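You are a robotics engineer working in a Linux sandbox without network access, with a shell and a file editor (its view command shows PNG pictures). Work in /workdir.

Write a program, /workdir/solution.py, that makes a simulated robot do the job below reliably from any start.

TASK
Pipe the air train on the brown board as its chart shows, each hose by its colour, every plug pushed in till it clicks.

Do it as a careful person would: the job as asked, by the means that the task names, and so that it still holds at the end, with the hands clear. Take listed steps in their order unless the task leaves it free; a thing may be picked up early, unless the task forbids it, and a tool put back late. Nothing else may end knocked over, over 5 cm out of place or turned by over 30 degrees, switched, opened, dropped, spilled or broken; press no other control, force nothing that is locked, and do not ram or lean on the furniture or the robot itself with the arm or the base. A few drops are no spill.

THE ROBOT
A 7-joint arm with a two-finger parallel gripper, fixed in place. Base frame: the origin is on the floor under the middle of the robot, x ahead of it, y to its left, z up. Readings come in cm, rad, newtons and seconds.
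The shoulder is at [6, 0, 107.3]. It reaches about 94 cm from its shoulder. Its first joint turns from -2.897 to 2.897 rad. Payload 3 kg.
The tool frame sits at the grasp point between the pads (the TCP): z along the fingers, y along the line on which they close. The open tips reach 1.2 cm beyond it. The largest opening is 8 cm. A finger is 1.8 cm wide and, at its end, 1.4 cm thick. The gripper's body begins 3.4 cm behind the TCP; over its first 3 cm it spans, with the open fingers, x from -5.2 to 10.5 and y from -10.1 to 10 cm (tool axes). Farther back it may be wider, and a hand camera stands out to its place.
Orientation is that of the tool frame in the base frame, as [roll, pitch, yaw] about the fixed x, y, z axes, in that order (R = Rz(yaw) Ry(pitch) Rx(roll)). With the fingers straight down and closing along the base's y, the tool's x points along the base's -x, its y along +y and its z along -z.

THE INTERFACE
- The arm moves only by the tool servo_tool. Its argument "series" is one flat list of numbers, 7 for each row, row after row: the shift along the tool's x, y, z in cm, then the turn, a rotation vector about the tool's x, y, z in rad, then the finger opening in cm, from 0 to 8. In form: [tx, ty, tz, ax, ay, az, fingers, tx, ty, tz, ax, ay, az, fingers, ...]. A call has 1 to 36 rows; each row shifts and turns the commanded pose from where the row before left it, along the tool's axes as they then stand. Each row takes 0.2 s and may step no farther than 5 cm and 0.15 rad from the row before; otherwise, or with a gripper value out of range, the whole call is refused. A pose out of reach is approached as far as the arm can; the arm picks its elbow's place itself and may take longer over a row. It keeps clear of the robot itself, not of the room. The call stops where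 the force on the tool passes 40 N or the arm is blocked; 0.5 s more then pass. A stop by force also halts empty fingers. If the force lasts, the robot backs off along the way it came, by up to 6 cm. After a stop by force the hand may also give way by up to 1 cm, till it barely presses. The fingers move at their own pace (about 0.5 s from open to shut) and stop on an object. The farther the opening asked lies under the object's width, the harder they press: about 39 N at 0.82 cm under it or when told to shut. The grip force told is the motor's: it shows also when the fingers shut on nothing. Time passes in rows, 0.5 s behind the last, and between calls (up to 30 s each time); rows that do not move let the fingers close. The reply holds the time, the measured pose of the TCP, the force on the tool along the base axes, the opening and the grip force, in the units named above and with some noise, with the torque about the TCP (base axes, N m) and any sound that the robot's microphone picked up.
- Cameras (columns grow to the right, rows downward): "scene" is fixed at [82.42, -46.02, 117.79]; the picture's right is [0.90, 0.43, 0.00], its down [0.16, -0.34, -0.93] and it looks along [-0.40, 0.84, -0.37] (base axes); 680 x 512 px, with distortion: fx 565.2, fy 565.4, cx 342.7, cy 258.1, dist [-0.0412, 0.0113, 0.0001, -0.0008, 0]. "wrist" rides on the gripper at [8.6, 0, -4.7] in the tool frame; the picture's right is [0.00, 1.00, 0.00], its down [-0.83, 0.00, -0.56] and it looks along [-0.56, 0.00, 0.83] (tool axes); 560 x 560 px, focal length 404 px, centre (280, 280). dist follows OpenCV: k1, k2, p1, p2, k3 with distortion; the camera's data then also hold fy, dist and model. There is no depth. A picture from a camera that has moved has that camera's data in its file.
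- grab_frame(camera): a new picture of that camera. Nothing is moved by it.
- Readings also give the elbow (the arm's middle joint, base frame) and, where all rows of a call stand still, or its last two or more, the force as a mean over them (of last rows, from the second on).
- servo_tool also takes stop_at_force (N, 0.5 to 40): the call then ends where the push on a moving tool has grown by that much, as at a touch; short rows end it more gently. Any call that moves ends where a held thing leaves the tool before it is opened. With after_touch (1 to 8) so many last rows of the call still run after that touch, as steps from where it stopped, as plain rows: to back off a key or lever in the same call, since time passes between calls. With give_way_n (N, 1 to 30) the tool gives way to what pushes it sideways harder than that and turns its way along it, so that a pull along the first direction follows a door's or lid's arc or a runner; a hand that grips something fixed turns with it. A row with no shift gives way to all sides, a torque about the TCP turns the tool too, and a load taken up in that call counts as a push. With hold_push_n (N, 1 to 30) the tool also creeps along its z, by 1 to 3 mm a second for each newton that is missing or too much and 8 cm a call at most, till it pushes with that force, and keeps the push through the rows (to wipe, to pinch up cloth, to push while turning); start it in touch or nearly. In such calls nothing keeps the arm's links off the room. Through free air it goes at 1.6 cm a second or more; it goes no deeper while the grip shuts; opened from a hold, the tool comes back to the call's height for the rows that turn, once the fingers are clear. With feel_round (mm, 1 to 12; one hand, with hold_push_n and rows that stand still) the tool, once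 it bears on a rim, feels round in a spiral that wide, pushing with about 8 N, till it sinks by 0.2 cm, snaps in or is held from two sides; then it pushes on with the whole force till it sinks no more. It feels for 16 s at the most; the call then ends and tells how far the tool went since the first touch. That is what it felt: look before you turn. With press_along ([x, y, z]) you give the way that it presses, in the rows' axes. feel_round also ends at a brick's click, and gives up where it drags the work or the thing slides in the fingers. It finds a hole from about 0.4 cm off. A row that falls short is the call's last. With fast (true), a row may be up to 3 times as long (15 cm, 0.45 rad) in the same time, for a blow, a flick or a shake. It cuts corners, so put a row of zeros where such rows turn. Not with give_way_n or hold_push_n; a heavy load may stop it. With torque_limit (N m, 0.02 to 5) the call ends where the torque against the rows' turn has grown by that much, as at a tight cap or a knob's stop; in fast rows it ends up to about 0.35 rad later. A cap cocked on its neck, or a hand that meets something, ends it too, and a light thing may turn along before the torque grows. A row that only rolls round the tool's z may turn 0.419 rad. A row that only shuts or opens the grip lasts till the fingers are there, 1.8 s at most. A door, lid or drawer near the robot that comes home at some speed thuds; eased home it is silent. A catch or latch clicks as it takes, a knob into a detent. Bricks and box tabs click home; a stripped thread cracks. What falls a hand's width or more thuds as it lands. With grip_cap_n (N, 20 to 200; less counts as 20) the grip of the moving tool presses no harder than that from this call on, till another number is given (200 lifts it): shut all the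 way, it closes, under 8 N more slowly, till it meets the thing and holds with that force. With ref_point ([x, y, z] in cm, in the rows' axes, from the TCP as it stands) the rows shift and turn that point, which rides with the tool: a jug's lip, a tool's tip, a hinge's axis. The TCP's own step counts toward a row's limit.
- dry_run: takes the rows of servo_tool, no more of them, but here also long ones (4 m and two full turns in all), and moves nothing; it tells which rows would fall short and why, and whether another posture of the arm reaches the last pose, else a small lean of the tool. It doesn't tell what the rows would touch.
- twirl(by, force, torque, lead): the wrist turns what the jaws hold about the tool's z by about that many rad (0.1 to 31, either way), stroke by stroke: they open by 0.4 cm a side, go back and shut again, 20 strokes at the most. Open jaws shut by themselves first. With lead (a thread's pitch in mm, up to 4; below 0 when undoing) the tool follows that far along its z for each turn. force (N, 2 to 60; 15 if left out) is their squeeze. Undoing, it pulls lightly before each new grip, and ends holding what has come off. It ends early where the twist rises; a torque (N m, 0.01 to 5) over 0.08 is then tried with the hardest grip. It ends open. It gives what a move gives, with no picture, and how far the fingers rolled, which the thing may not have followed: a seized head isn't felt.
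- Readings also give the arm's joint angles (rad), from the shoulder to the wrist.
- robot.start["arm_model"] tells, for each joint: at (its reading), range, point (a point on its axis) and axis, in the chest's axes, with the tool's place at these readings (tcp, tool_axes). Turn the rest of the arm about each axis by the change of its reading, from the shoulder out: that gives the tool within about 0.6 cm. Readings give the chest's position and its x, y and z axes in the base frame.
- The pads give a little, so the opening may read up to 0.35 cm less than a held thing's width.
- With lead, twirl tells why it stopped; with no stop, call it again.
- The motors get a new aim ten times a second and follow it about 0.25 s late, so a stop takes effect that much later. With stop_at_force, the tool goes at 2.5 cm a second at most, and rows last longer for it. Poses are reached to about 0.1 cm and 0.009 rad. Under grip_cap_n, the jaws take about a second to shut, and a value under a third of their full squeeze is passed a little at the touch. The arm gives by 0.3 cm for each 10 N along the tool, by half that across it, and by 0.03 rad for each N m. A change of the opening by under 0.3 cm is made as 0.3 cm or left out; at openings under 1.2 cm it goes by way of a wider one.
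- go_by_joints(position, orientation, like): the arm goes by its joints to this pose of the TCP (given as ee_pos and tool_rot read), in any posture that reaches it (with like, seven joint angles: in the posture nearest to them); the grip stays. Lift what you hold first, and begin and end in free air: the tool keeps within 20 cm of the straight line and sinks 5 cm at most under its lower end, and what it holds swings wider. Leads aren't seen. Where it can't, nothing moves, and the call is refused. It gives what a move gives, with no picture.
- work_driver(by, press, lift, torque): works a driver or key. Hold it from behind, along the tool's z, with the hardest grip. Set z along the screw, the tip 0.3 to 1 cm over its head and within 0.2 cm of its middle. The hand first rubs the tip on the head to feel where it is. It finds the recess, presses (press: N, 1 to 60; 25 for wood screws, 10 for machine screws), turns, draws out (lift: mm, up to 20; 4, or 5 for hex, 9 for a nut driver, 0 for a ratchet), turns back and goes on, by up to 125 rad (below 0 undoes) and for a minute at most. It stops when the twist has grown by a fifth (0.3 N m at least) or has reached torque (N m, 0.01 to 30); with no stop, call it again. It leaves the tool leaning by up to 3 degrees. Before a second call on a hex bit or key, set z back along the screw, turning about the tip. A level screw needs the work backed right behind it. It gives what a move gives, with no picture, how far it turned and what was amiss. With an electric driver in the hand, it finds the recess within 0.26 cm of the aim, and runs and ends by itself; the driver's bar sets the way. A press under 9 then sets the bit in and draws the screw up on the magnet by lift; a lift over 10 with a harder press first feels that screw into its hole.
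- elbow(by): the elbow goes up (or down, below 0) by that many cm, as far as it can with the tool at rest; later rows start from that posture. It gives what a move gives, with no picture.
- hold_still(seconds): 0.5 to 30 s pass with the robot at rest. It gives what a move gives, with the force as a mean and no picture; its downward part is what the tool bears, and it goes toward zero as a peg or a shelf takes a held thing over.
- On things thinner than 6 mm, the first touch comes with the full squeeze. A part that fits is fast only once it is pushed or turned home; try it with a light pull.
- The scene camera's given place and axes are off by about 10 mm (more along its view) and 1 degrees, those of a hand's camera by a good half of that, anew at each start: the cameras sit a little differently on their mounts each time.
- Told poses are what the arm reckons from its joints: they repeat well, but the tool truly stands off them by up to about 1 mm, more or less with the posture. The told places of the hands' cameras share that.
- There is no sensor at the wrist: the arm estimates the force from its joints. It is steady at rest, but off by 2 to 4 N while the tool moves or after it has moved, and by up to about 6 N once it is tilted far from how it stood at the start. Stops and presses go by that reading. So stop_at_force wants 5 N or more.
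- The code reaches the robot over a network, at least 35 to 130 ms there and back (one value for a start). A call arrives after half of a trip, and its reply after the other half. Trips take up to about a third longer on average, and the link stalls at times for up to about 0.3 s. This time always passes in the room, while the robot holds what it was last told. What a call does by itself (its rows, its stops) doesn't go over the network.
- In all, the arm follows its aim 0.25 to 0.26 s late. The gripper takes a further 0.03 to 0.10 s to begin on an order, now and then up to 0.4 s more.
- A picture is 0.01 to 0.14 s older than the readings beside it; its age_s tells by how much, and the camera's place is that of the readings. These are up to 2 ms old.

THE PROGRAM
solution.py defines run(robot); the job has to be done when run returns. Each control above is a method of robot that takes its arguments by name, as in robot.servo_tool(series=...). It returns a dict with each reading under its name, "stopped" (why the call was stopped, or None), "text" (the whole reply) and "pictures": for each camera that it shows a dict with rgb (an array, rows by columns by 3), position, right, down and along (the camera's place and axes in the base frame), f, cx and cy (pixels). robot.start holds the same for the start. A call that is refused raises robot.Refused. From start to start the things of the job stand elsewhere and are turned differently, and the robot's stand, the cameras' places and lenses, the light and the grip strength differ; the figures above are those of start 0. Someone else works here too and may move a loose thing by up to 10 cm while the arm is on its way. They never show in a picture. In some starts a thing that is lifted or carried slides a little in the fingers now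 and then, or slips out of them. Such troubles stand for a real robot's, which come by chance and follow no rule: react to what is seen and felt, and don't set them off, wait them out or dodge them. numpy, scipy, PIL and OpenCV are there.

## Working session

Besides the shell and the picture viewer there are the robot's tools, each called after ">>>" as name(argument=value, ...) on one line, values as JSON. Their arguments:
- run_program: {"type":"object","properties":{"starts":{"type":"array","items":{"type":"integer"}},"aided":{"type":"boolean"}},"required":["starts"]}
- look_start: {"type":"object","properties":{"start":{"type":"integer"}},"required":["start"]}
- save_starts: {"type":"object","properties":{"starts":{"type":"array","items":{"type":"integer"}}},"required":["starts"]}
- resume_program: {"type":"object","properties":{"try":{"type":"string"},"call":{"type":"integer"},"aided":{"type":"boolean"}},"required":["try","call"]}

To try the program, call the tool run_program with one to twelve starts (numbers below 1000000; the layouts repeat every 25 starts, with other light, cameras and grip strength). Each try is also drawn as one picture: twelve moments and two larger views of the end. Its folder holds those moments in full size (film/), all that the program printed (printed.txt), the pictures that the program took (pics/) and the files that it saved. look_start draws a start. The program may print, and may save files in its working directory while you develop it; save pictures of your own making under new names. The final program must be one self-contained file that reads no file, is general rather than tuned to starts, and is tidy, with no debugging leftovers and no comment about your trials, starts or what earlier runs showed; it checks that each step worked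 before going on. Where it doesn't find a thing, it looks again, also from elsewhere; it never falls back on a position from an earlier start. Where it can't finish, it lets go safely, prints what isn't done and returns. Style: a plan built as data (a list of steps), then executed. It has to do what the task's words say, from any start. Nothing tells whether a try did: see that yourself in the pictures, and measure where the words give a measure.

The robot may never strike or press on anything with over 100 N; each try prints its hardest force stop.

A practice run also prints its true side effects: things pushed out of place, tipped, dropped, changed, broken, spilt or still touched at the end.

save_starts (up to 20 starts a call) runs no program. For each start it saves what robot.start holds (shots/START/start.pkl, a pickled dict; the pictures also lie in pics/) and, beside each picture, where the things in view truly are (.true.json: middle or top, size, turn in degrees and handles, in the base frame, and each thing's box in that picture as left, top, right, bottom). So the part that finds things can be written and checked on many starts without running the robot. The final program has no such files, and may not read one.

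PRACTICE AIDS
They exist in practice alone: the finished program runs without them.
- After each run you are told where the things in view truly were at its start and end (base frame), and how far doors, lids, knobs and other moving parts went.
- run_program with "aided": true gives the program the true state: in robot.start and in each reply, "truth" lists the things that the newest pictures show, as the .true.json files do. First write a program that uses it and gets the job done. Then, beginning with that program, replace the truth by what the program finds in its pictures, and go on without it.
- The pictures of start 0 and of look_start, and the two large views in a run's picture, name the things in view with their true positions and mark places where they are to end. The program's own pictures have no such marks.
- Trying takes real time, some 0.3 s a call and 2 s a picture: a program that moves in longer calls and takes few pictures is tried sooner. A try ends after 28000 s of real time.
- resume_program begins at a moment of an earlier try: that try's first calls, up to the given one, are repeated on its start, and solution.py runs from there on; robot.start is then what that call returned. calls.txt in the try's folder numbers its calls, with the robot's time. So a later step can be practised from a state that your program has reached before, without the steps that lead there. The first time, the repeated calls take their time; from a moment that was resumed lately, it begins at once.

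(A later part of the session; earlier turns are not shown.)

```bash
cd /workdir; cat dev/src/f_arm.py dev/src/g_grasp.py dev/src/h_job.py
```

```text
# ---------------------------------------------------------------- moving

SAME = Pose(np.zeros(3), np.eye(3))


def placed(points, p, R):
    """Points given in the tool's axes, for one pose or for many."""
    return np.asarray(p)[..., None, :] + points @ np.swapaxes(R, -1, -2)


class Arm:
    """The robot, with all poses in one working frame: first its base's, then the board's."""

    def __init__(self, robot):
        self.robot, self.reading = robot, robot.start
        self.mount, self.camera_offsets = SAME, []
        self.opening = 8.0
        self.arches, self.refused = {}, []
        self.work_in(SAME)

    def work_in(self, origin):
        self.origin, self.kinematics = origin, Kinematics(self.robot.start, origin)
        self.solids = np.array([(-150, 150, -150, 150, 0, TABLE + 12)]) if origin is SAME else SOLIDS

    @property
    def pose(self):
        told = Pose(np.array(self.reading["ee_pos"]), Rot.from_euler("xyz", self.reading["tool_rot"]).as_matrix())
        return compose(inverse(self.origin), told)

    @property
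    def joints(self):
        return np.array(self.reading["joint angles"])

    @property
    def width(self):
        return self.reading["opening"]

    def heard(self, sound):
        return any(line.startswith("heard") and sound in line for line in self.reading["text"].splitlines())

    def servo(self, rows, **options):
        """Runs rows of shifts and turns; true if nothing stopped them."""
        for first in range(0, len(rows), 36):
            series = [float(x) for row in rows[first:first + 36] for x in (*row, self.opening)]
            self.reading = self.robot.servo_tool(series=series, **options)
            if self.reading["stopped"]:
                return False
        return True

    def line(self, poses, step=2.0, **options):
        """Moves the tool straight from pose to pose; true if nothing stopped it."""
        rows, at = [], self.pose
        for goal in poses:
            for pose in between(at, goal, step, 0.1):
                shift = compose(inverse(at), pose)
                rows.append([*shift.p, *Rot.from_matrix(shift.R).as_rotvec()])
                at = pose
        return self.servo(rows, **options)

    def grip(self, opening):
        if opening != self.opening:
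            self.opening = opening
            self.servo([np.zeros(6)])

    def view(self):
        self.reading = self.robot.hold_still(seconds=0.6)
        picture = self.robot.grab_frame(camera="wrist")["pictures"]["wrist"]
        told = compose(inverse(self.origin), told_pose(picture))
        self.camera_offsets.append(compose(inverse(told), self.pose))
        offset = Pose(np.median([x.p for x in self.camera_offsets], 0),
                      Rot.from_matrix([x.R for x in self.camera_offsets]).mean().as_matrix())
        return View(picture, compose(told, self.mount), compose(told, offset), self.width)

    def link_room(self, Q):
        """For each posture, how far the wrist, forearm and elbow keep from the workplace."""
        p, R, P, _ = self.kinematics.forward(Q)
        balls = np.stack([p - 13.5 * R[..., 2], P[:, 6], P[:, 5], (P[:, 5] + P[:, 3]) / 2, P[:, 3]], 1)
        return (gap(balls, self.solids) - [5.5, 6.5, 7.0, 7.0, 8.5]).min(1)

    def arch_boxes(self, but=None):
        """Boxes round the hoses that stand up from the board."""
        return [np.c_[np.r_[line.min(0)[:2] - 1.5, 0], line.max(0) + 1.5].ravel()
                for colour, line in self.arches.items() if colour != but]

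    def path_room(self, Q, load, boxes):
        """For each posture, how far the whole arm and its load keep from the workplace and these boxes."""
        p, R, _, _ = self.kinematics.forward(Q)
        hand = placed(np.vstack([PALM[::3], finger_points(self.width)[::3], shell(WRIST_BOX, 6.0), *load]), p, R)
        return np.minimum(gap(hand, np.vstack([self.solids, *boxes])).min(1), self.link_room(Q))

    def postures(self, pose):
        """The postures for a pose that keep clear of the joints' stops and of the workplace."""
        if not self.kinematics.may_reach(pose):
            return []
        return [q for q in self.kinematics.postures(pose) if self.kinematics.margin(q) > 0.12 and self.link_room(q) > 0.5]

    def paths(self, first, keys, lasts, steady=True):
        """Joint paths through the key poses with their costs, the cheapest first."""
        poses = [pose for a, b in zip(keys, keys[1:]) for pose in between(a, b, 4.0, 0.2)]
        found = []
        for last in lasts:
            count = max(1, int(np.abs(last - first).max() / 0.25 / len(poses)))
            fine = [x for a, b in zip([keys[0]] + poses, poses) for x in between(a, b, 4.0 / count, 0.2 / count)]
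            found.append(self.kinematics.follow(fine, first, last, steady))
        return sorted(found, key=lambda path: path[1])

    def detours(self, goal):
        """Ways to the goal: straight, then ever farther round by the front and over the top."""
        start = self.pose
        yield []
        if self.solids is SOLIDS:
            for front, height in [(-13, 14), (-17, 22), (99, 24), (-22, 34), (99, 44)]:
                yield [Pose(np.array([x.p[0], min(x.p[1], front), max(x.p[2], height)]), x.R) for x in (start, goal)]

    def travel(self, goal, ways=None, postures=None, load=(), hose=None):
        """Goes to the goal by the joints, on the first way that is clear of all but the hose that it holds.

        A held hose is kept steady if it can be. Where no way is clear, the hand may brush the standing hoses.
        """
        lasts = (postures or self.postures(goal))[:6]
        for boxes, steady, way in product([self.arch_boxes(hose), []] if hose else [self.arch_boxes()],
                                          [True, False] if hose else [False], ways or self.detours(goal)):
            for Q, cost in self.paths(self.joints, [self.pose, *way, goal], lasts, steady):
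                Q = np.vstack([self.joints, Q])
                if cost > 400 or any(np.abs(Q[1:] - q).max(1).min() < 0.3 for q in self.refused):
                    continue
                room = self.path_room(Q, load, boxes)
                along = np.r_[0, np.cumsum(np.linalg.norm(np.diff(self.kinematics.forward(Q)[0], axis=0), axis=1))]
                needed = np.minimum(room[0] + 0.1 * along, room[-1] + 0.1 * (along[-1] - along)) - 0.3
                if (room >= np.minimum(needed, 1.2)).all():
                    if not self._follow(Q, goal, np.clip(room - 0.8, 0.4, 2.0 if hose else 4.0)):
                        self.travel(goal, None, postures, load, hose)
                    return
        raise NoWay("the arm finds no clear way to its next pose")

    def _follow(self, Q, goal, leeway):
        """Runs a joint path in a few straight pieces that stray no more than leeway; false if one was refused."""
        p, R, _, _ = self.kinematics.forward(Q)
        corners = np.array([[0, -10, -4], [0, 10, -4], [10, 0, -5], [0, 0, 2.0]])
        planned, i = placed(corners, p, R), 0
        while i < len(Q) - 1:
            j = i + 1
            while j + 1 < len(Q) and np.abs(Q[j + 1] - Q[i]).max() < 1.5:
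                straight = placed(corners, *self.kinematics.forward(np.linspace(Q[i], Q[j + 1], j + 2 - i))[:2])
                if (np.linalg.norm(straight - planned[i:j + 2], axis=2).max(1) > leeway[i:j + 2]).any():
                    break
                j += 1
            pose = compose(self.origin, goal if j == len(Q) - 1 else Pose(p[j], R[j]))
            try:
                self.reading = self.robot.go_by_joints(
                    position=pose.p.tolist(), orientation=Rot.from_matrix(pose.R).as_euler("xyz").tolist(),
                    like=Q[j].tolist())
            except self.robot.Refused:
                self.refused.append(Q[j])
                return False
            if self.reading["stopped"]:
                raise Trouble(f"a move ended early ({self.reading['stopped']})")
            i = j
        return True


# ---------------------------------------------------------------- grasps

# A plug is gripped slantwise, so that the same grip serves on the table and over a socket.
GRIP_BACK, GRIP_DEPTH, SLANT = 3.35, 0.85, np.radians(45)
HELD = Plug(np.array([GRIP_BACK - GRIP_DEPTH, 0, GRIP_BACK + GRIP_DEPTH]) / np.sqrt(2), unit([1, 0, 1]))
# With one plug upright, the hose stands as an arch and its other plug hangs this far aside and lower.
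HANG_ASIDE, HANG_LOWER = 5.8, 6.5
SLOTS = [(left[1] + right[0]) / 2 for left, right in zip(HEADS, HEADS[1:])]


class Grasp(namedtuple("Grasp", "pose way opening")):
    """Where the hand shuts, along which way it comes, and how far it is open till then."""

    @property
    def approach(self):
        """From the side, the hand comes in on a slight downward slope."""
        return unit(self.way + 0.6 * self.pose.R[:, 2] * (self.way[2] > -0.5))

    @property
    def before(self):
        return Pose(self.pose.p - 6 * self.approach, self.pose.R)

    def room(self, solids):
        """How far the hand keeps from the solids while it comes in; the fingertips may skim them."""
        p = self.pose.p - np.multiply.outer([0, 3, 6], self.approach)
        fingers, palm = placed(finger_points(self.opening), p[:2], self.pose.R), placed(PALM, p, self.pose.R)
        if fingers[..., 2].min() < 0.03:
            return -1.0
        return min(gap(fingers + 0.6 * UP * (fingers[..., 2:] < 1), solids).min() + 0.4, gap(palm, solids).min())

    def clutter(self, balls):
        """How deep, in all, the fingers would dig into these balls or pinch them; the palm counts less."""
        local = (balls[:, :3] - self.pose.p + np.multiply.outer([0, 1, 2, 4], self.approach)[:, None]) @ self.pose.R
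        jaws = [(-0.9, 0.9, -self.opening / 2, self.opening / 2, -3.4, 1.2), *finger_boxes(self.opening)]
        return sum(weight * np.maximum(balls[:, 3] + 0.1 - gap(local, boxes).min(0), 0).sum()
                   for boxes, weight in [(jaws, 1.0), (PALM_BOXES, 0.1)])

    def pushes(self, line):
        """How far the gripper's body would push the hose aside before the fingers shut."""
        return max(0.0, HOSE_RADIUS - gap((line - self.pose.p) @ self.pose.R, PALM_BOXES).min())


def grasp_at(point, axis, way, slant, depth, opening, camera=1):
    """The hand comes along way, leans by slant toward axis, and closes across both."""
    way = unit(way - axis * (way @ axis))
    R = frame(np.sin(slant) * axis + np.cos(slant) * way, camera * (np.cos(slant) * axis - np.sin(slant) * way))
    pose = Pose(point - depth * way, R)
    lowest = placed(finger_points(opening), *pose)[:, 2].min()
    return Grasp(Pose(pose.p + UP * np.clip(0.06 - lowest, 0, 0.3), R), way, opening)


def plug_grasp(plug, way, slant=SLANT, opening=3.4):
    return grasp_at(plug.at(GRIP_BACK), plug.axis, way, slant, GRIP_DEPTH, opening)


def skewed(plug, way, degrees):
    """The plug as jaws that are turned about way will straighten it."""
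    axis = turn(way * np.radians(degrees)) @ plug.axis
    return Plug(plug.at(GRIP_BACK) + GRIP_BACK * axis, axis)


def apart_from(balls, middle, axis):
    """The balls that aren't on the stretch of hose or plug through middle."""
    along = (balls[:, :3] - middle) @ axis
    aside = np.linalg.norm(balls[:, :3] - middle - np.outer(along, axis), axis=1)
    return balls[aside > 0.7 + 0.15 * np.abs(along)]


def ways_onto(axis):
    """Directions from which a hand might come onto something with this axis, each with a cost."""
    usual = -UP if abs(axis[2]) < 0.75 else heading(0)
    usual = unit(usual - axis * (usual @ axis))
    return [(turn(axis * np.radians(roll)) @ usual, abs(roll) / 20)
            for roll in (0, 6, -6, 12, -12, 20, -20, 30, -30, 40, -40, 55, -55, 70, -70, 90, -90)]


def upright(held, yaw, tip):
    """The tool pose that holds the plug tip down at that place, the hand facing along the heading."""
    R = frame(-UP, -heading(yaw)) @ frame(held.axis, np.array([1.0, 0, -1])).T
    return Pose(tip - R @ held.tip, R)


def hanging_place(socket, yaw, side):
    """Where the other plug's middle comes to hang, side being 1 for the hand's right."""
    return SOCKETS[socket] + side * HANG_ASIDE * heading(0.85 * yaw - np.pi / 2) + (1 - HANG_LOWER) * UP


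def hanging_cost(socket, other, yaw, side):
    """How awkward it is to leave the hose's other end hanging there: best free and high before the units."""
    s, d, z = hanging_place(socket, yaw, side)
    cost = 0.4 * max(0.0, (SOCKETS[socket][0] - s) * np.sign(SOCKETS[other][0] - SOCKETS[socket][0])) + 0.8 * (5.6 - z)
    if s < HEADS[-1][1] + 1:
        resting = SOCKETS[socket][0] + side * 4.6 * np.cos(0.85 * yaw)
        slot = any(min(s, resting) - 1 < x < max(s, resting) + 1 for x in SLOTS) or s < HEADS[0][0]
        cost += max(0.0, d + 5.0) * (2.5 if slot else 1.2)
    return cost


def lies_flat(ends):
    """Whether the hose lies on the table, as far as it isn't held up by an end that is fast."""
    line = ends[0].line[:20]
    return all(end.line[:, 2].min() > -1 for end in ends) and line[:, 2].max() < 3.2 and gap(line, BOARD).min() > 0.1


def sliding(pivot, angle, shift):
    """The level motion that turns by angle about pivot, then shifts."""
    spin = turn(UP * angle)
    return Pose(pivot + shift - spin @ pivot, spin)


# ---------------------------------------------------------------- what is known of the job, and looking

# What the chart shows. The black hose's other end is fixed to the pump.
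CHART = {"red": ("FLOW OUT", "FOAM IN"), "yellow": ("FOAM OUT", "TRAP IN"), "green": ("TRAP OUT", "METER IN"),
         "blue": ("DRYER OUT", "FLOW IN"), "black": ("DRYER IN",)}

# Views as (turned left, sloping down) in degrees, the best first.
FROM_ABOVE = [(0, 68), (-35, 58), (35, 58), (20, 80), (-20, 80), (60, 60), (-60, 60), (0, 50), (-25, 42), (25, 42)]
FROM_FRONT = [(0, 25), (-28, 25), (28, 25), (-14, 40), (14, 40), (0, 50), (-40, 40), (40, 40)]
STATIONS = [np.array([s, d, 0.0]) for s, d in [(-22, -9), (5, -11), (30, -11), (55, -4)]]


def seat(socket):
    return Plug(SOCKETS[socket] - PIN_END * UP, -UP)


def balls_of(ends):
    return np.vstack([np.zeros((0, 4))] + [end.balls for end in ends])


class Watcher:
    """Finds the board and the hoses, and keeps track of which plugs are in."""

    def __init__(self, robot):
        self.arm = Arm(robot)
        self.seated = set()
        self.ends = {colour: [] for colour in CHART}
        self.hanging = {}
        self.under = set()

    def free_sockets(self, colour):
        return [socket for socket in CHART[colour] if socket not in self.seated]

    def anchor(self, colour):
        """Where one end of the hose is fast, or None."""
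        fast = [SOCKETS[socket] for socket in CHART[colour] if socket in self.seated]
        return PUMP_OUTLET if colour == "black" else fast[0] if fast else None

    def obstacles(self):
        """The workplace with the plugs that stand in it."""
        standing = [(s - r, s + r, -r, r, z, z + height) for s, _, z in map(SOCKETS.get, self.seated)
                    for r, height in [(0.8, 2.4), (0.45, 3.4), (0.05, 8.0)]]
        return np.vstack([SOLIDS, *standing])

    def look_from(self, pose):
        """A view from that pose, or None where the hand has no room or the arm can't get there."""
        arm = self.arm
        if gap(placed(np.vstack([PALM, finger_points(8)]), *pose), np.vstack([arm.solids, *arm.arch_boxes()])).min() < 1.5:
            return None
        try:
            arm.travel(pose)
        except NoWay:
            return None
        return arm.view()

    def look_round(self, target, angles, distance, count=3):
        self.arm.grip(8.0)
        views = []
        for yaw, slope in np.radians(angles):
            direction = np.cos(slope) * heading(yaw) - np.sin(slope) * UP
            poses = (look_pose(target, direction, distance * farther, -heading(yaw)) for farther in (1, 1.25))
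            views += islice(filter(None, map(self.look_from, poses)), 1)
            if len(views) == count:
                break
        return views

    def find_board(self):
        """Finds the row of sockets, and from it the board's frame."""
        arm = self.arm
        arm.work_in(SAME)
        scene, shoulder = told_pose(arm.robot.start["pictures"]["scene"]), arm.kinematics.shoulder
        aim = scene.p + scene.R[:, 2] * (TABLE + 6 - scene.p[2]) / scene.R[2, 2]
        bearing = np.arctan2(*(aim - shoulder)[1::-1])
        for reach, swing in product((57, 45, 68), (0, -0.4, 0.4, -0.8, 0.8, -1.3, 1.3, -1.8, 1.8)):
            out = heading(bearing + swing - np.pi / 2)
            view = self.look_from(look_pose(np.r_[shoulder[:2], TABLE + 10] + reach * out, 0.35 * out - UP, 38, -out))
            if board := view and guess_board(view, shoulder):
                return arm.work_in(board)
        raise Trouble("the board's sockets are not to be seen")

    def measure_board(self):
        """Refines the board's frame, and finds how the hand camera sits on its mount."""
        arm, views = self.arm, []
        arm.mount = SAME
        for s, yaw, slope, distance in [(18, 0, 75, 36), (6, -50, 62, 26), (12, 60, 75, 31), (30, 50, 62, 26),
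                                        (24, -60, 75, 31), (28, 0, 42, 24), (18, 0, 50, 32), (7, 0, 42, 24)]:
            views += self.look_round(np.array([s, 0, 10.0]), [(yaw, slope)], distance)
        arm.mount, correction = calibrate(views)
        arm.work_in(compose(arm.origin, correction))

    def sight(self, colour, views, box):
        """Notes the hose's loose ends, if the views show any of it in the box."""
        ends = find_ends(views, colour, box, self.obstacles(), len(self.free_sockets(colour)))
        anchor = self.anchor(colour)
        if ends and not ends[0].plug and anchor is not None:
            first, last = np.linalg.norm(ends[0].line[[0, -1], :2] - anchor[:2], axis=1)
            ends = [End(None, ends[0].line[::1 if first > last else -1])]
        self.ends[colour] = ends or self.ends[colour]
        return ends

    def find_hoses(self):
        """Notes where each hose lies, and which lies under which."""
        views = [view for station in STATIONS for view in self.look_round(station, FROM_ABOVE, 38, 2)]
        found = [colour for colour in CHART if self.sight(colour, views, (*TABLE_TOP[:3], 22, 0.3, 2.4))]
        hidden = {(a, b): hidden_by(views, b, self.ends[a]) for a, b in permutations(found, 2) if b != "black"}
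        self.under = {(a, b) for a, b in hidden if hidden[a, b] > hidden.get((b, a), 9) + 0.3}

    def order(self):
        """The colours as listed, but a hose that lies on another before that one."""
        left, order = list(CHART), []
        while left:
            order.append(min(left, key=lambda colour: any((colour, other) in self.under for other in left)))
            left.remove(order[-1])
        return order

    def locate(self, colour):
        """Looks for the hose's loose ends, first where they were, then everywhere. Returns the views."""
        if colour in self.hanging:
            s, _, z = self.hanging[colour]
            views = self.look_round(np.array([s, -3.5, z + 2]), FROM_FRONT, 23)
            self.confirm(colour, views)
            if any(end.plug for end in self.sight(colour, views, (s - 8, s + 8, -11, 3, 1, 15))):
                return views
        anchor = self.anchor(colour)
        targets = [self.middle(colour)] if self.ends[colour] else [] if anchor is None else [anchor]
        targets += sorted(STATIONS, key=lambda station: np.linalg.norm(station - (targets + STATIONS)[0]))
        for target in targets:
            for _ in range(3):
                views = self.look_round(target, FROM_ABOVE, 33)
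                box = (target[0] - 24, target[0] + 24, TABLE_TOP[2] - 2, target[1] + 22, 0.3, 16)
                ends = self.sight(colour, views, box)
                if not ends or np.linalg.norm(self.middle(colour) - target) < (9 if ends[0].plug else 3):
                    break
                target = self.middle(colour)
            if ends:
                for other in CHART:
                    if other != colour and (np.linalg.norm(balls_of(self.ends[other])[:, :3] - target, axis=1) < 16).any():
                        self.sight(other, views, (*box[:5], 2.7))
                return views
        raise Trouble(f"the {colour} hose is not to be seen")

    def middle(self, colour):
        """The middle of the loose part of a hose, as last seen."""
        points = np.vstack([End(end.plug, end.line[:16 if end.plug else None]).balls[:, :3] for end in self.ends[colour]])
        return np.clip((points.min(0) + points.max(0)) / 2, (TABLE_TOP[0], TABLE_TOP[2], 0), (TABLE_TOP[1], 15, 10))

    def stands(self, colour, socket, views):
        """Whether the views show a plug of that colour fully home in the socket; None if they don't show the place."""
        views = [view for view in views if view.sight(seat(socket).at(np.array([1.8, 4.5])))[2].all()]
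        if len(views) < 2:
            return None
        plug, _ = fit_plug(views, colour, seat(socket))
        return likeness(views, colour, *plug)[0] > 0.5 and np.linalg.norm(plug.at(2.4) - seat(socket).at(2.4)) < 0.35

    def confirm(self, colour, views):
        """Checks that the hose's plugs which have clicked still stand in their sockets."""
        for socket in self.seated & set(CHART[colour]):
            if self.stands(colour, socket, views) in (None, True):
                continue
            self.seated.discard(socket)
            self.hanging.pop(colour, None)
            self.ends[colour] = [End(None, SOCKETS[socket][None])]
            raise Trouble(f"the {colour} plug doesn't stand in {socket}")
```

```bash
cd /workdir; cat dev/src/i_choose.py; cat dev/wrap.py
```

```text
# ---------------------------------------------------------------- choosing how to take and where to put

# A place to take a hose by, and how far along the hose it is from the plug that is wanted.
Handle = namedtuple("Handle", "point axis radius arc")
SLIDE_HEIGHT = 4.0
# Where a held plug's tip waits, from its socket.
WAITING = np.array([0.0, -8.5, 2.5])


class Planner(Watcher):
    def placements(self, colour, held, side):
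        """Sockets and headings for the held plug that leave the hand room, each with a cost, the best first."""
        free, obstacles, options = self.free_sockets(colour), self.obstacles(), []
        hand = np.vstack([PALM, finger_points(2.0)])
        hoses = np.vstack([PUMP_OUTLET + [[-1, 0, 3], [-3, 0, 4]], *(line for other, line in self.arm.arches.items() if other != colour)])
        for socket, yaw in product(free, np.radians(np.arange(-80, 81, 10))):
            pose = upright(held, yaw, seat(socket).tip)
            brushed = gap((hoses - pose.p) @ pose.R, [*PALM_BOXES, WRIST_BOX]) < HOSE_RADIUS
            cost = abs(yaw) + 0.06 * brushed.sum() + 40 * max(0.0, 0.25 - gap(placed(hand, *pose), obstacles).min())
            if len(free) == 2:
                cost += hanging_cost(socket, free[1 - free.index(socket)], yaw, side)
            options.append((cost, socket, yaw))
        return sorted(options)

    def placement(self, colour, held, side):
        """The best of them that the arm reaches with ease: its cost, socket and heading."""
        best = (99.0, None, 0.0)
        for cost, socket, yaw in self.placements(colour, held, side):
            if cost >= best[0]:
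                break
            ease = min(max(map(self.arm.kinematics.margin, self.arm.postures(upright(held, yaw, tip))), default=-99)
                       for tip in (seat(socket).tip, SOCKETS[socket] + WAITING))
            best = min(best, (cost + 10 * max(0.0, 0.4 - ease), socket, yaw))
        return best

    def onward_costs(self, colour):
        """For each loose end, how much worse it is to seat it first than the other one."""
        if self.anchor(colour) is not None:
            return [0.0] * len(self.ends[colour])
        costs = {side: self.placement(colour, HELD, side)[0] for side in (-1, 1)}
        return [costs[end.side] - min(costs.values()) if end.plug else 0.0 for end in self.ends[colour]]

    def choose_grasp(self, colour, leeway):
        """The best slanted grasp on a loose plug: its end, the skew of the jaws and the grasp; or None."""
        obstacles, balls, options = self.obstacles(), balls_of(sum(self.ends.values(), [])), []
        for end, onward in zip(self.ends[colour], self.onward_costs(colour)):
            if not end.plug or onward > leeway:
                continue
            around = apart_from(balls, end.plug.at(2.4), end.plug.axis)
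            for (way, cost), skew, slant, opening in product(
                    ways_onto(end.plug.axis), (0, 8, -8, 16, -16), (45, 49, 40, 54, 35), (3.4, 2.4)):
                cost += onward + abs(skew) / 6 + abs(slant - 45) / 6 + 0.6 * (opening < 3)
                if opening > 2.2 + 0.03 * abs(skew):
                    options.append((cost, end, around, way, skew, np.radians(slant), opening))
        best = None
        for cost, end, around, way, skew, slant, opening in sorted(options, key=lambda option: option[0]):
            if best and cost > best[0]:
                break
            grasp = plug_grasp(skewed(end.plug, way, skew), way, slant, opening)
            if not self.arm.kinematics.may_reach(grasp.pose) or (room := grasp.room(obstacles)) < 0.25:
                continue
            clutter, pushes = grasp.clutter(around), grasp.pushes(end.line[:12])
            cost += 4 * clutter + 6 * pushes + 3 * max(0.0, 0.9 - room)
            if clutter < 0.5 and pushes < 0.6 and (not best or cost < best[0]) and self.reaches(grasp):
                best = cost, end, skew, grasp
        return best and best[1:]

    def reaches(self, grasp):
        return bool(self.arm.postures(grasp.pose) and self.arm.postures(grasp.before))

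    def suits(self, plug):
        """Whether a plug that lay about so could be grasped slantwise, with some leeway."""
        level = Plug(np.r_[plug.tip[:2], 0.72], unit(plug.axis * [1, 1, 0]))
        grasps = [plug_grasp(skewed(level, UP, skew), -UP) for skew in (0, -20, 20)]
        return (all(self.arm.kinematics.may_reach(grasp.before, 3.5) for grasp in grasps)
                and grasps[0].room(SOLIDS[:-1]) > 1.4 and all(self.arm.postures(grasp.pose) for grasp in grasps))

    def handles(self, colour, wanted):
        """Places to take the hose by, each with a cost."""
        loose, flat, out = self.anchor(colour) is None, lies_flat(self.ends[colour]), []
        for end in self.ends[colour]:
            if end.plug:
                arc = -2 if end is wanted else HOSE_LENGTH + 2
                out.append((3.0 * (not flat) + 4.0 * (arc > 0), Handle(end.plug.at(2.7), end.plug.axis, 0.72, arc)))
        first = 0 if wanted.plug or not loose else max(0, HOSE_LENGTH - len(wanted.line)) // 2
        for k in range(2, min(len(wanted.line) - 2, HOSE_LENGTH if loose else 13)):
            point, axis, arc = wanted.line[k], unit(wanted.line[k - 1] - wanted.line[k + 1]), first + k
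            if point[2] < 1.0:
                point, axis = np.r_[point[:2], HOSE_RADIUS], unit(axis * [1, 1, 0])
            near_plug, near_middle = 1.5 + arc / 4 + 3 * (loose and not flat), 2 + abs(arc - HOSE_LENGTH / 2) / 2
            out.append((min(near_plug, near_middle, 6), Handle(point, axis, HOSE_RADIUS, arc)))
        return [(cost, handle) for cost, handle in out if handle.point[2] > 0]

    def handle_grasps(self, colour, wanted, tried):
        """Grasps on the hose or a plug by which it can be moved, the best first."""
        obstacles, balls, queue = self.obstacles(), balls_of(sum(self.ends.values(), [])), []
        for (cost, handle), skew, slant, camera in product(
                self.handles(colour, wanted), (0, 20, -20), np.radians([0, 25, -25, 48, -48]), (1, -1)):
            cost += abs(slant) * 2 + abs(skew) / 12 + 2 * sum(np.linalg.norm(handle.point - x) < 2.5 for x in tried)
            way = ways_onto(handle.axis)[0][0]
            depth = 1.2 * np.cos(slant) + 0.9 * abs(np.sin(slant)) - min(0.8, handle.point[2] - 0.06)
            queue.append((cost, len(queue), False, handle, (turn(way * np.radians(skew)) @ handle.axis, way, slant, depth,
                                                           2 * handle.radius + 1.3 + 0.03 * abs(skew), camera)))
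        heapq.heapify(queue)
        while queue:
            cost, rank, checked, handle, grasp = heapq.heappop(queue)
            if checked:
                if self.reaches(grasp):
                    yield handle, grasp
                continue
            grasp = grasp_at(handle.point, *grasp)
            if self.arm.kinematics.may_reach(grasp.before) and grasp.room(obstacles) > 0.5:
                cost += 5 * grasp.clutter(apart_from(balls, handle.point, handle.axis))
                heapq.heappush(queue, (cost, rank, True, handle, grasp))

    def level_moves(self, colour, points, heavy, pivot):
        """Turns about pivot and shifts that leave the points on free table, the heavy ones well inside its edge."""
        rest = balls_of(sum((ends for other, ends in self.ends.items() if other != colour), []))
        rest = cKDTree(np.vstack([rest[:, :2], [999, 999]]))
        shifts, anchor, options = lattice((-45, 45, -33, 15, 0, 0), 1.5), self.anchor(colour), []
        for angle in np.radians(np.arange(-180, 180, 12)):
            moved = (pivot + shifts[:, None] + (points - pivot) @ turn(UP * angle).T) * [1, 1, 0]
            inland = np.min([moved[..., 0] - TABLE_TOP[0], TABLE_TOP[1] - moved[..., 0], moved[..., 1] - TABLE_TOP[2]], 0)
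            fine = (gap(moved, [BOARD, CHART_STAND]).min(1) > 1.0) & (inland > 0.5 + 3.0 * heavy).all(1)
            if anchor is not None:
                fine &= np.abs(np.linalg.norm(pivot + shifts - anchor, axis=1) - 19) < 6
            crowding = np.maximum(0, 3.5 - rest.query(moved[fine, :, :2], distance_upper_bound=4)[0]) * (1 + 3 * heavy)
            costs = np.linalg.norm(moved[fine] - points * [1, 1, 0], axis=2).mean(1) + 3 * abs(angle) + 8 * crowding.mean(1)
            costs += 4 * np.maximum(0, 6 - inland[fine][:, heavy].min(1, initial=6)) / 2.5
            options += [(cost, angle, shift) for cost, shift in zip(costs, shifts[fine])]
        return [option[1:] for option in sorted(options, key=lambda option: option[0])]

    def ways_over_table(self, colour, wanted, handle, grasp):
        """For a hose that lies flat: key poses that slide it, or lift it and lay it down, where it suits."""
        ends = self.ends[colour]
        plugs = [end.plug.at(back) for end in ends if end.plug for back in (1.0, 3.0)]
        line = wanted.line[:HOSE_LENGTH if self.anchor(colour) is None else 8:3]
        points = np.vstack([*plugs, line])
        plug = wanted.plug or Plug(wanted.line[0], unit(wanted.line[0] - wanted.line[2]))
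        for angle, shift in self.level_moves(colour, points, np.arange(len(points)) < len(plugs), handle.point):
            motion = sliding(handle.point, angle, shift)
            if np.linalg.norm(plug.moved(motion).tip - plug.tip) < 2.5 or not self.suits(plug.moved(motion)):
                continue
            goal = compose(motion, grasp.pose)
            if abs(handle.arc - HOSE_LENGTH / 2) < 10 and self.anchor(colour) is None:
                trail = 0.6 * motion.R @ (wanted.line[[0, -1]].mean(0) - handle.point) * [1, 1, 0]
                height = (HOSE_LENGTH / 2 + abs(handle.arc - HOSE_LENGTH / 2) + 5) * UP
                yield [Pose(grasp.pose.p + height, grasp.pose.R), Pose(goal.p + trail + height, goal.R),
                       Pose(goal.p + 2 * UP, goal.R), goal]
                continue
            motions = [sliding(handle.point, angle * share, shift * share) for share in np.linspace(0, 1, 5)]
            if min(gap(placed(points * [1, 1, 0], *x), BOARD).min() for x in motions[2:]) > -0.1:
                yield [Pose(x.p + SLIDE_HEIGHT * UP, x.R) for x in (compose(x, grasp.pose) for x in motions)] + [goal]

    def ways_to_table(self, colour, handle, grasp):
        """For a loose hose that lies draped: key poses that lift it off and lay it down on a wide free place."""
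        height = HOSE_LENGTH / 2 + abs(handle.arc - HOSE_LENGTH / 2) + 5
        disc = np.array([handle.point + radius * heading(yaw) for radius in (5, 11) for yaw in np.arange(8) * np.pi / 4])
        moves = [shift for angle, shift in self.level_moves(colour, disc, np.ones(16, bool), handle.point) if abs(angle) < 0.01]
        top = Pose(np.r_[grasp.pose.p[:2], height + 11], grasp.pose.R)
        for shift, yaw in product(moves[:40:4], np.arange(4) * np.pi / 2):
            goal = Pose(np.r_[(handle.point + shift)[:2], 2.0], frame(-UP, heading(yaw)))
            yield [top, Pose(goal.p + (height + 9) * UP, goal.R), Pose(goal.p + 3 * UP, goal.R), goal]

    def ways_to_front(self, colour, wanted, handle, grasp):
        """For a hose that is fast at one end: key poses that bring its other plug to stand before the board."""
        anchor, (s, d, z) = self.anchor(colour), wanted.plug.tip if wanted.plug else (0, 9, 9)
        toward = np.sign(SOCKETS[self.free_sockets(colour)[0]][0] - anchor[0])
        length, offset = handle.arc + SLEEVE_END, grasp.pose.p - handle.point
        height = length + 12.5 if z > 6.5 or d > 1.7 else handle.point[2] + 2
        for aside in (4, 6.5, 1.5):
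            goal = np.array([anchor[0] + toward * aside, -7.0, length + 0.3])
            keys = [np.r_[handle.point[:2], height], np.r_[handle.point[0], -9, height], goal + 2 * UP, goal]
            yield [Pose(key + offset, grasp.pose.R) for key in keys]

    def choose_move(self, colour, tried):
        """A handle, a grasp on it, and the key poses that take the hose to a better place."""
        ends = self.ends[colour]
        distances = np.linalg.norm([end.line[0] - self.arm.kinematics.shoulder for end in ends], axis=1)
        wanted = ends[np.argmin(self.onward_costs(colour) + 0.05 * distances)]
        for handle, grasp in islice(self.handle_grasps(colour, wanted, tried), 8):
            if lies_flat(ends):
                ways = self.ways_over_table(colour, wanted, handle, grasp)
            elif self.anchor(colour) is None:
                ways = self.ways_to_table(colour, handle, grasp)
            else:
                ways = self.ways_to_front(colour, wanted, handle, grasp)
            for way in islice(ways, 25):
                if all(Grasp(pose, -UP, grasp.opening).room(SOLIDS) > 0.4 and self.arm.postures(pose) for pose in way[::-1]):
                    return handle, grasp, way
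        raise Trouble(f"the hand can't bring the {colour} hose to a better place")


# ======== development wrapper (not part of the final program)
import pickle as _pk, time as _tm, traceback as _tb, builtins as _bi
np.set_printoptions(precision=2, suppress=True, linewidth=200)
_LOG = {'views': [], 'events': [], 'joints': []}
_OUT = open('dbg.txt', 'w')
_S = {}
def dbg(*a):
    _bi.print('[%4.0f #%d v%d]' % (_S['arm'].reading['clock'] if 'arm' in _S else 0, _S.get('n', 0), len(_LOG['views'])), *a, file=_OUT); _OUT.flush()
def print(*a):
    dbg('>>', *a); _S.setdefault('said', []).append(' '.join(map(str, a)))
class _Spy:
    def __init__(s, r): s._r = r; s.start = r.start; s.Refused = r.Refused
    def __getattr__(s, name):
        f = getattr(s._r, name)
        def g(**kw):
            q0 = _S.get('q')
            try: rep = f(**kw)
            except s.Refused as e:
                _LOG['joints'].append((q0, kw, None)); dbg('   refused', name, str(e)[:40], np.array(q0 or 0), np.array(kw.get('like', 0))); raise
            _S['n'] = _S.get('n', 0) + 1; _S['q'] = rep.get('joint angles', q0)
            if name == 'go_by_joints':
                _LOG['joints'].append((q0, kw, _S['q']))
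                if np.abs(np.array(_S['q']) - kw['like']).max() > 0.3: dbg('   other posture', np.array(kw['like']), np.array(_S['q']))
            if rep.get('truth'): _S['truth'] = rep['truth']
            h = [l for l in rep['text'].split('\n') if l.startswith('heard')]
            st = rep.get('stopped') or ''
            if (h and h != ['heard: snap']) or (st and 'sank and bears' not in st and not ('as much as was asked' in st and _S.get('ins'))): dbg('   !', name, h, st[:110], rep.get('force'), 'w', rep.get('opening'))
            return rep
        return g
def _wrap(cls, name, after, before=None):
    f = getattr(cls, name)
    def g(self, *a, **k):
        if before: before(self, a)
        t = _tm.process_time(); r = f(self, *a, **k); after(self, r, a, _tm.process_time() - t); return r
    setattr(cls, name, g)
def _tr(colour):
    o = _S['arm'].origin
    return [(o.R.T @ (np.array(t['centre']) - o.p)).round(1).tolist() for t in _S.get('truth', []) if t['name'] == colour + ' hose plug']
def _state(job): return dict(seated=set(job.seated), ends={c: [(e.plug and tuple(e.plug), e.line) for e in es] for c, es in job.ends.items()}, hanging=dict(job.hanging), arches=dict(job.arm.arches), under=set(job.under), origin=tuple(job.arm.origin), mount=tuple(job.arm.mount), offsets=[tuple(x) for x in job.arm.camera_offsets[-5:]], n=_S.get('n'), v=len(_LOG['views']), q=job.arm.joints, opening=job.arm.opening, reading={k: job.arm.reading[k] for k in ('ee_pos', 'tool_rot', 'joint angles', 'opening')})
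def _v(s, v, a, t):
    _S['arm'] = s; v.index = len(_LOG['views']); _LOG['views'].append(dict(camera=tuple(v.camera), tool=tuple(v.tool), opening=v.opening, origin=tuple(s.origin), truth=_S.get('truth'), f=v.focal))
_wrap(Arm, 'view', _v)
_wrap(Job, 'measure_board', lambda s, r, a, t: dbg('board', s.arm.origin.p, 'shoulder', s.arm.kinematics.shoulder, 'mount', s.arm.mount.p))
def _e(e): return (e.plug and (e.plug.at(2.4).round(1).tolist(), e.plug.axis.round(2).tolist()), len(e.line), e.side)
def _sg(s, r, a, t): _LOG['events'].append(('sight', a[0], [v.index for v in a[1]], a[2], _state(s)))
_wrap(Job, 'sight', _sg)
def _lo(s, r, a, t):
    _LOG['events'].append(('located', a[0], [v.index for v in r], _state(s)))
    es = s.ends[a[0]]; tr = _tr(a[0])
    err = [round(float(min([np.linalg.norm(e.plug.at(2.4) - x) for x in tr], default=-1)), 1) for e in es if e.plug]
    dbg('located', a[0], [v.index for v in r], *map(_e, es), 'err', err, *(['truth', tr] if len(err) < len(s.free_sockets(a[0])) or max(err) > 0.35 else []))
_wrap(Job, 'locate', _lo, lambda s, a: _LOG['events'].append(('locate', a[0], _state(s))))
_wrap(Job, 'find_hoses', lambda s, r, a, t: dbg('survey', {c: [(bool(e.plug), len(e.line)) for e in es] for c, es in s.ends.items()}, s.under))
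_wrap(Job, 'choose_grasp', lambda s, r, a, t: r and dbg(' grasp', r[0].plug.at(2.4), 'way', r[2].way, 'skew', r[1], 'slant %.0f' % np.degrees(np.arcsin(r[0].plug.axis @ r[2].pose.R[:, 2])), r[2].opening, 'room %.1f' % r[2].room(s.obstacles()), '%.0fs' % t))
_wrap(Job, 'choose_move', lambda s, r, a, t: dbg(' MOVE arc', r[0].arc, r[0].point, 'z', r[1].pose.R[:, 2], 'by', r[2][-1].p - r[1].pose.p, 'turn %.0f' % np.degrees(Rot.from_matrix(r[2][-1].R @ r[1].pose.R.T).as_rotvec()[2]), 'top %.0f' % max(x.p[2] for x in r[2]), '%.0fs' % t))
def _ih(s, r, a, t):
    _LOG['events'].append(('held', a[0], a[1].index, tuple(a[2]), tuple(r)))
    d = r.tip - a[2].tip
    if np.linalg.norm(d) > 0.2: dbg('   held', r.tip, 'change', d, 'th %.1f' % np.degrees(np.arctan2(r.axis[2], r.axis[0])), 'w', s.arm.width)
_wrap(Job, 'in_hand', _ih)
def _tk(s, r, a, t): _S['ins'] = r; _S['tips'] = []
_wrap(Job, 'take', _tk)
def _sv(s, r, a, t):
    if _S.get('ins') and s.opening == 0:
        held = Plug(*[e for e in _LOG['events'] if e[0] == 'held'][-1][4]); p = held.moved(s.pose); x = p.tip - SOCKETS[_S['ins'][1]]
        if x[2] < 0.15: _S['tips'].append(x)
    elif s.opening and _S.get('ins'):
        r = _S['ins']; T = _S['tips']; _S['ins'] = None
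        dbg('  into', r[1], 'yaw %.0f' % np.degrees(r[2]), 'side', r[3], 'depths', np.array([-x[2] for x in T]), 'off', T and np.array([T[-1] @ heading(r[2] - np.pi / 2), T[-1] @ heading(r[2])]))
_wrap(Arm, 'servo', _sv)
def _st(s, r, a, t):
    if r is not True and r is not np.True_ and (r is not None or len(s.seated) == 9): dbg('   stands?', a[0], a[1], r, [v.index for v in a[2]])
_wrap(Job, 'stands', _st)
_run = run
def run(robot):
    _LOG['start'] = {k: v for k, v in robot.start.items() if k not in ('pictures', 'truth')}
    try: _run(_Spy(robot))
    except Exception: dbg(_tb.format_exc()); _S.setdefault('said', []).append('CRASH ' + _tb.format_exc()[-300:])
    _pk.dump(_LOG, open('log.pkl', 'wb'))
    _bi.print(' | '.join(x for x in _S.get('said', []) if 'clicked into' not in x)[-300:])
```

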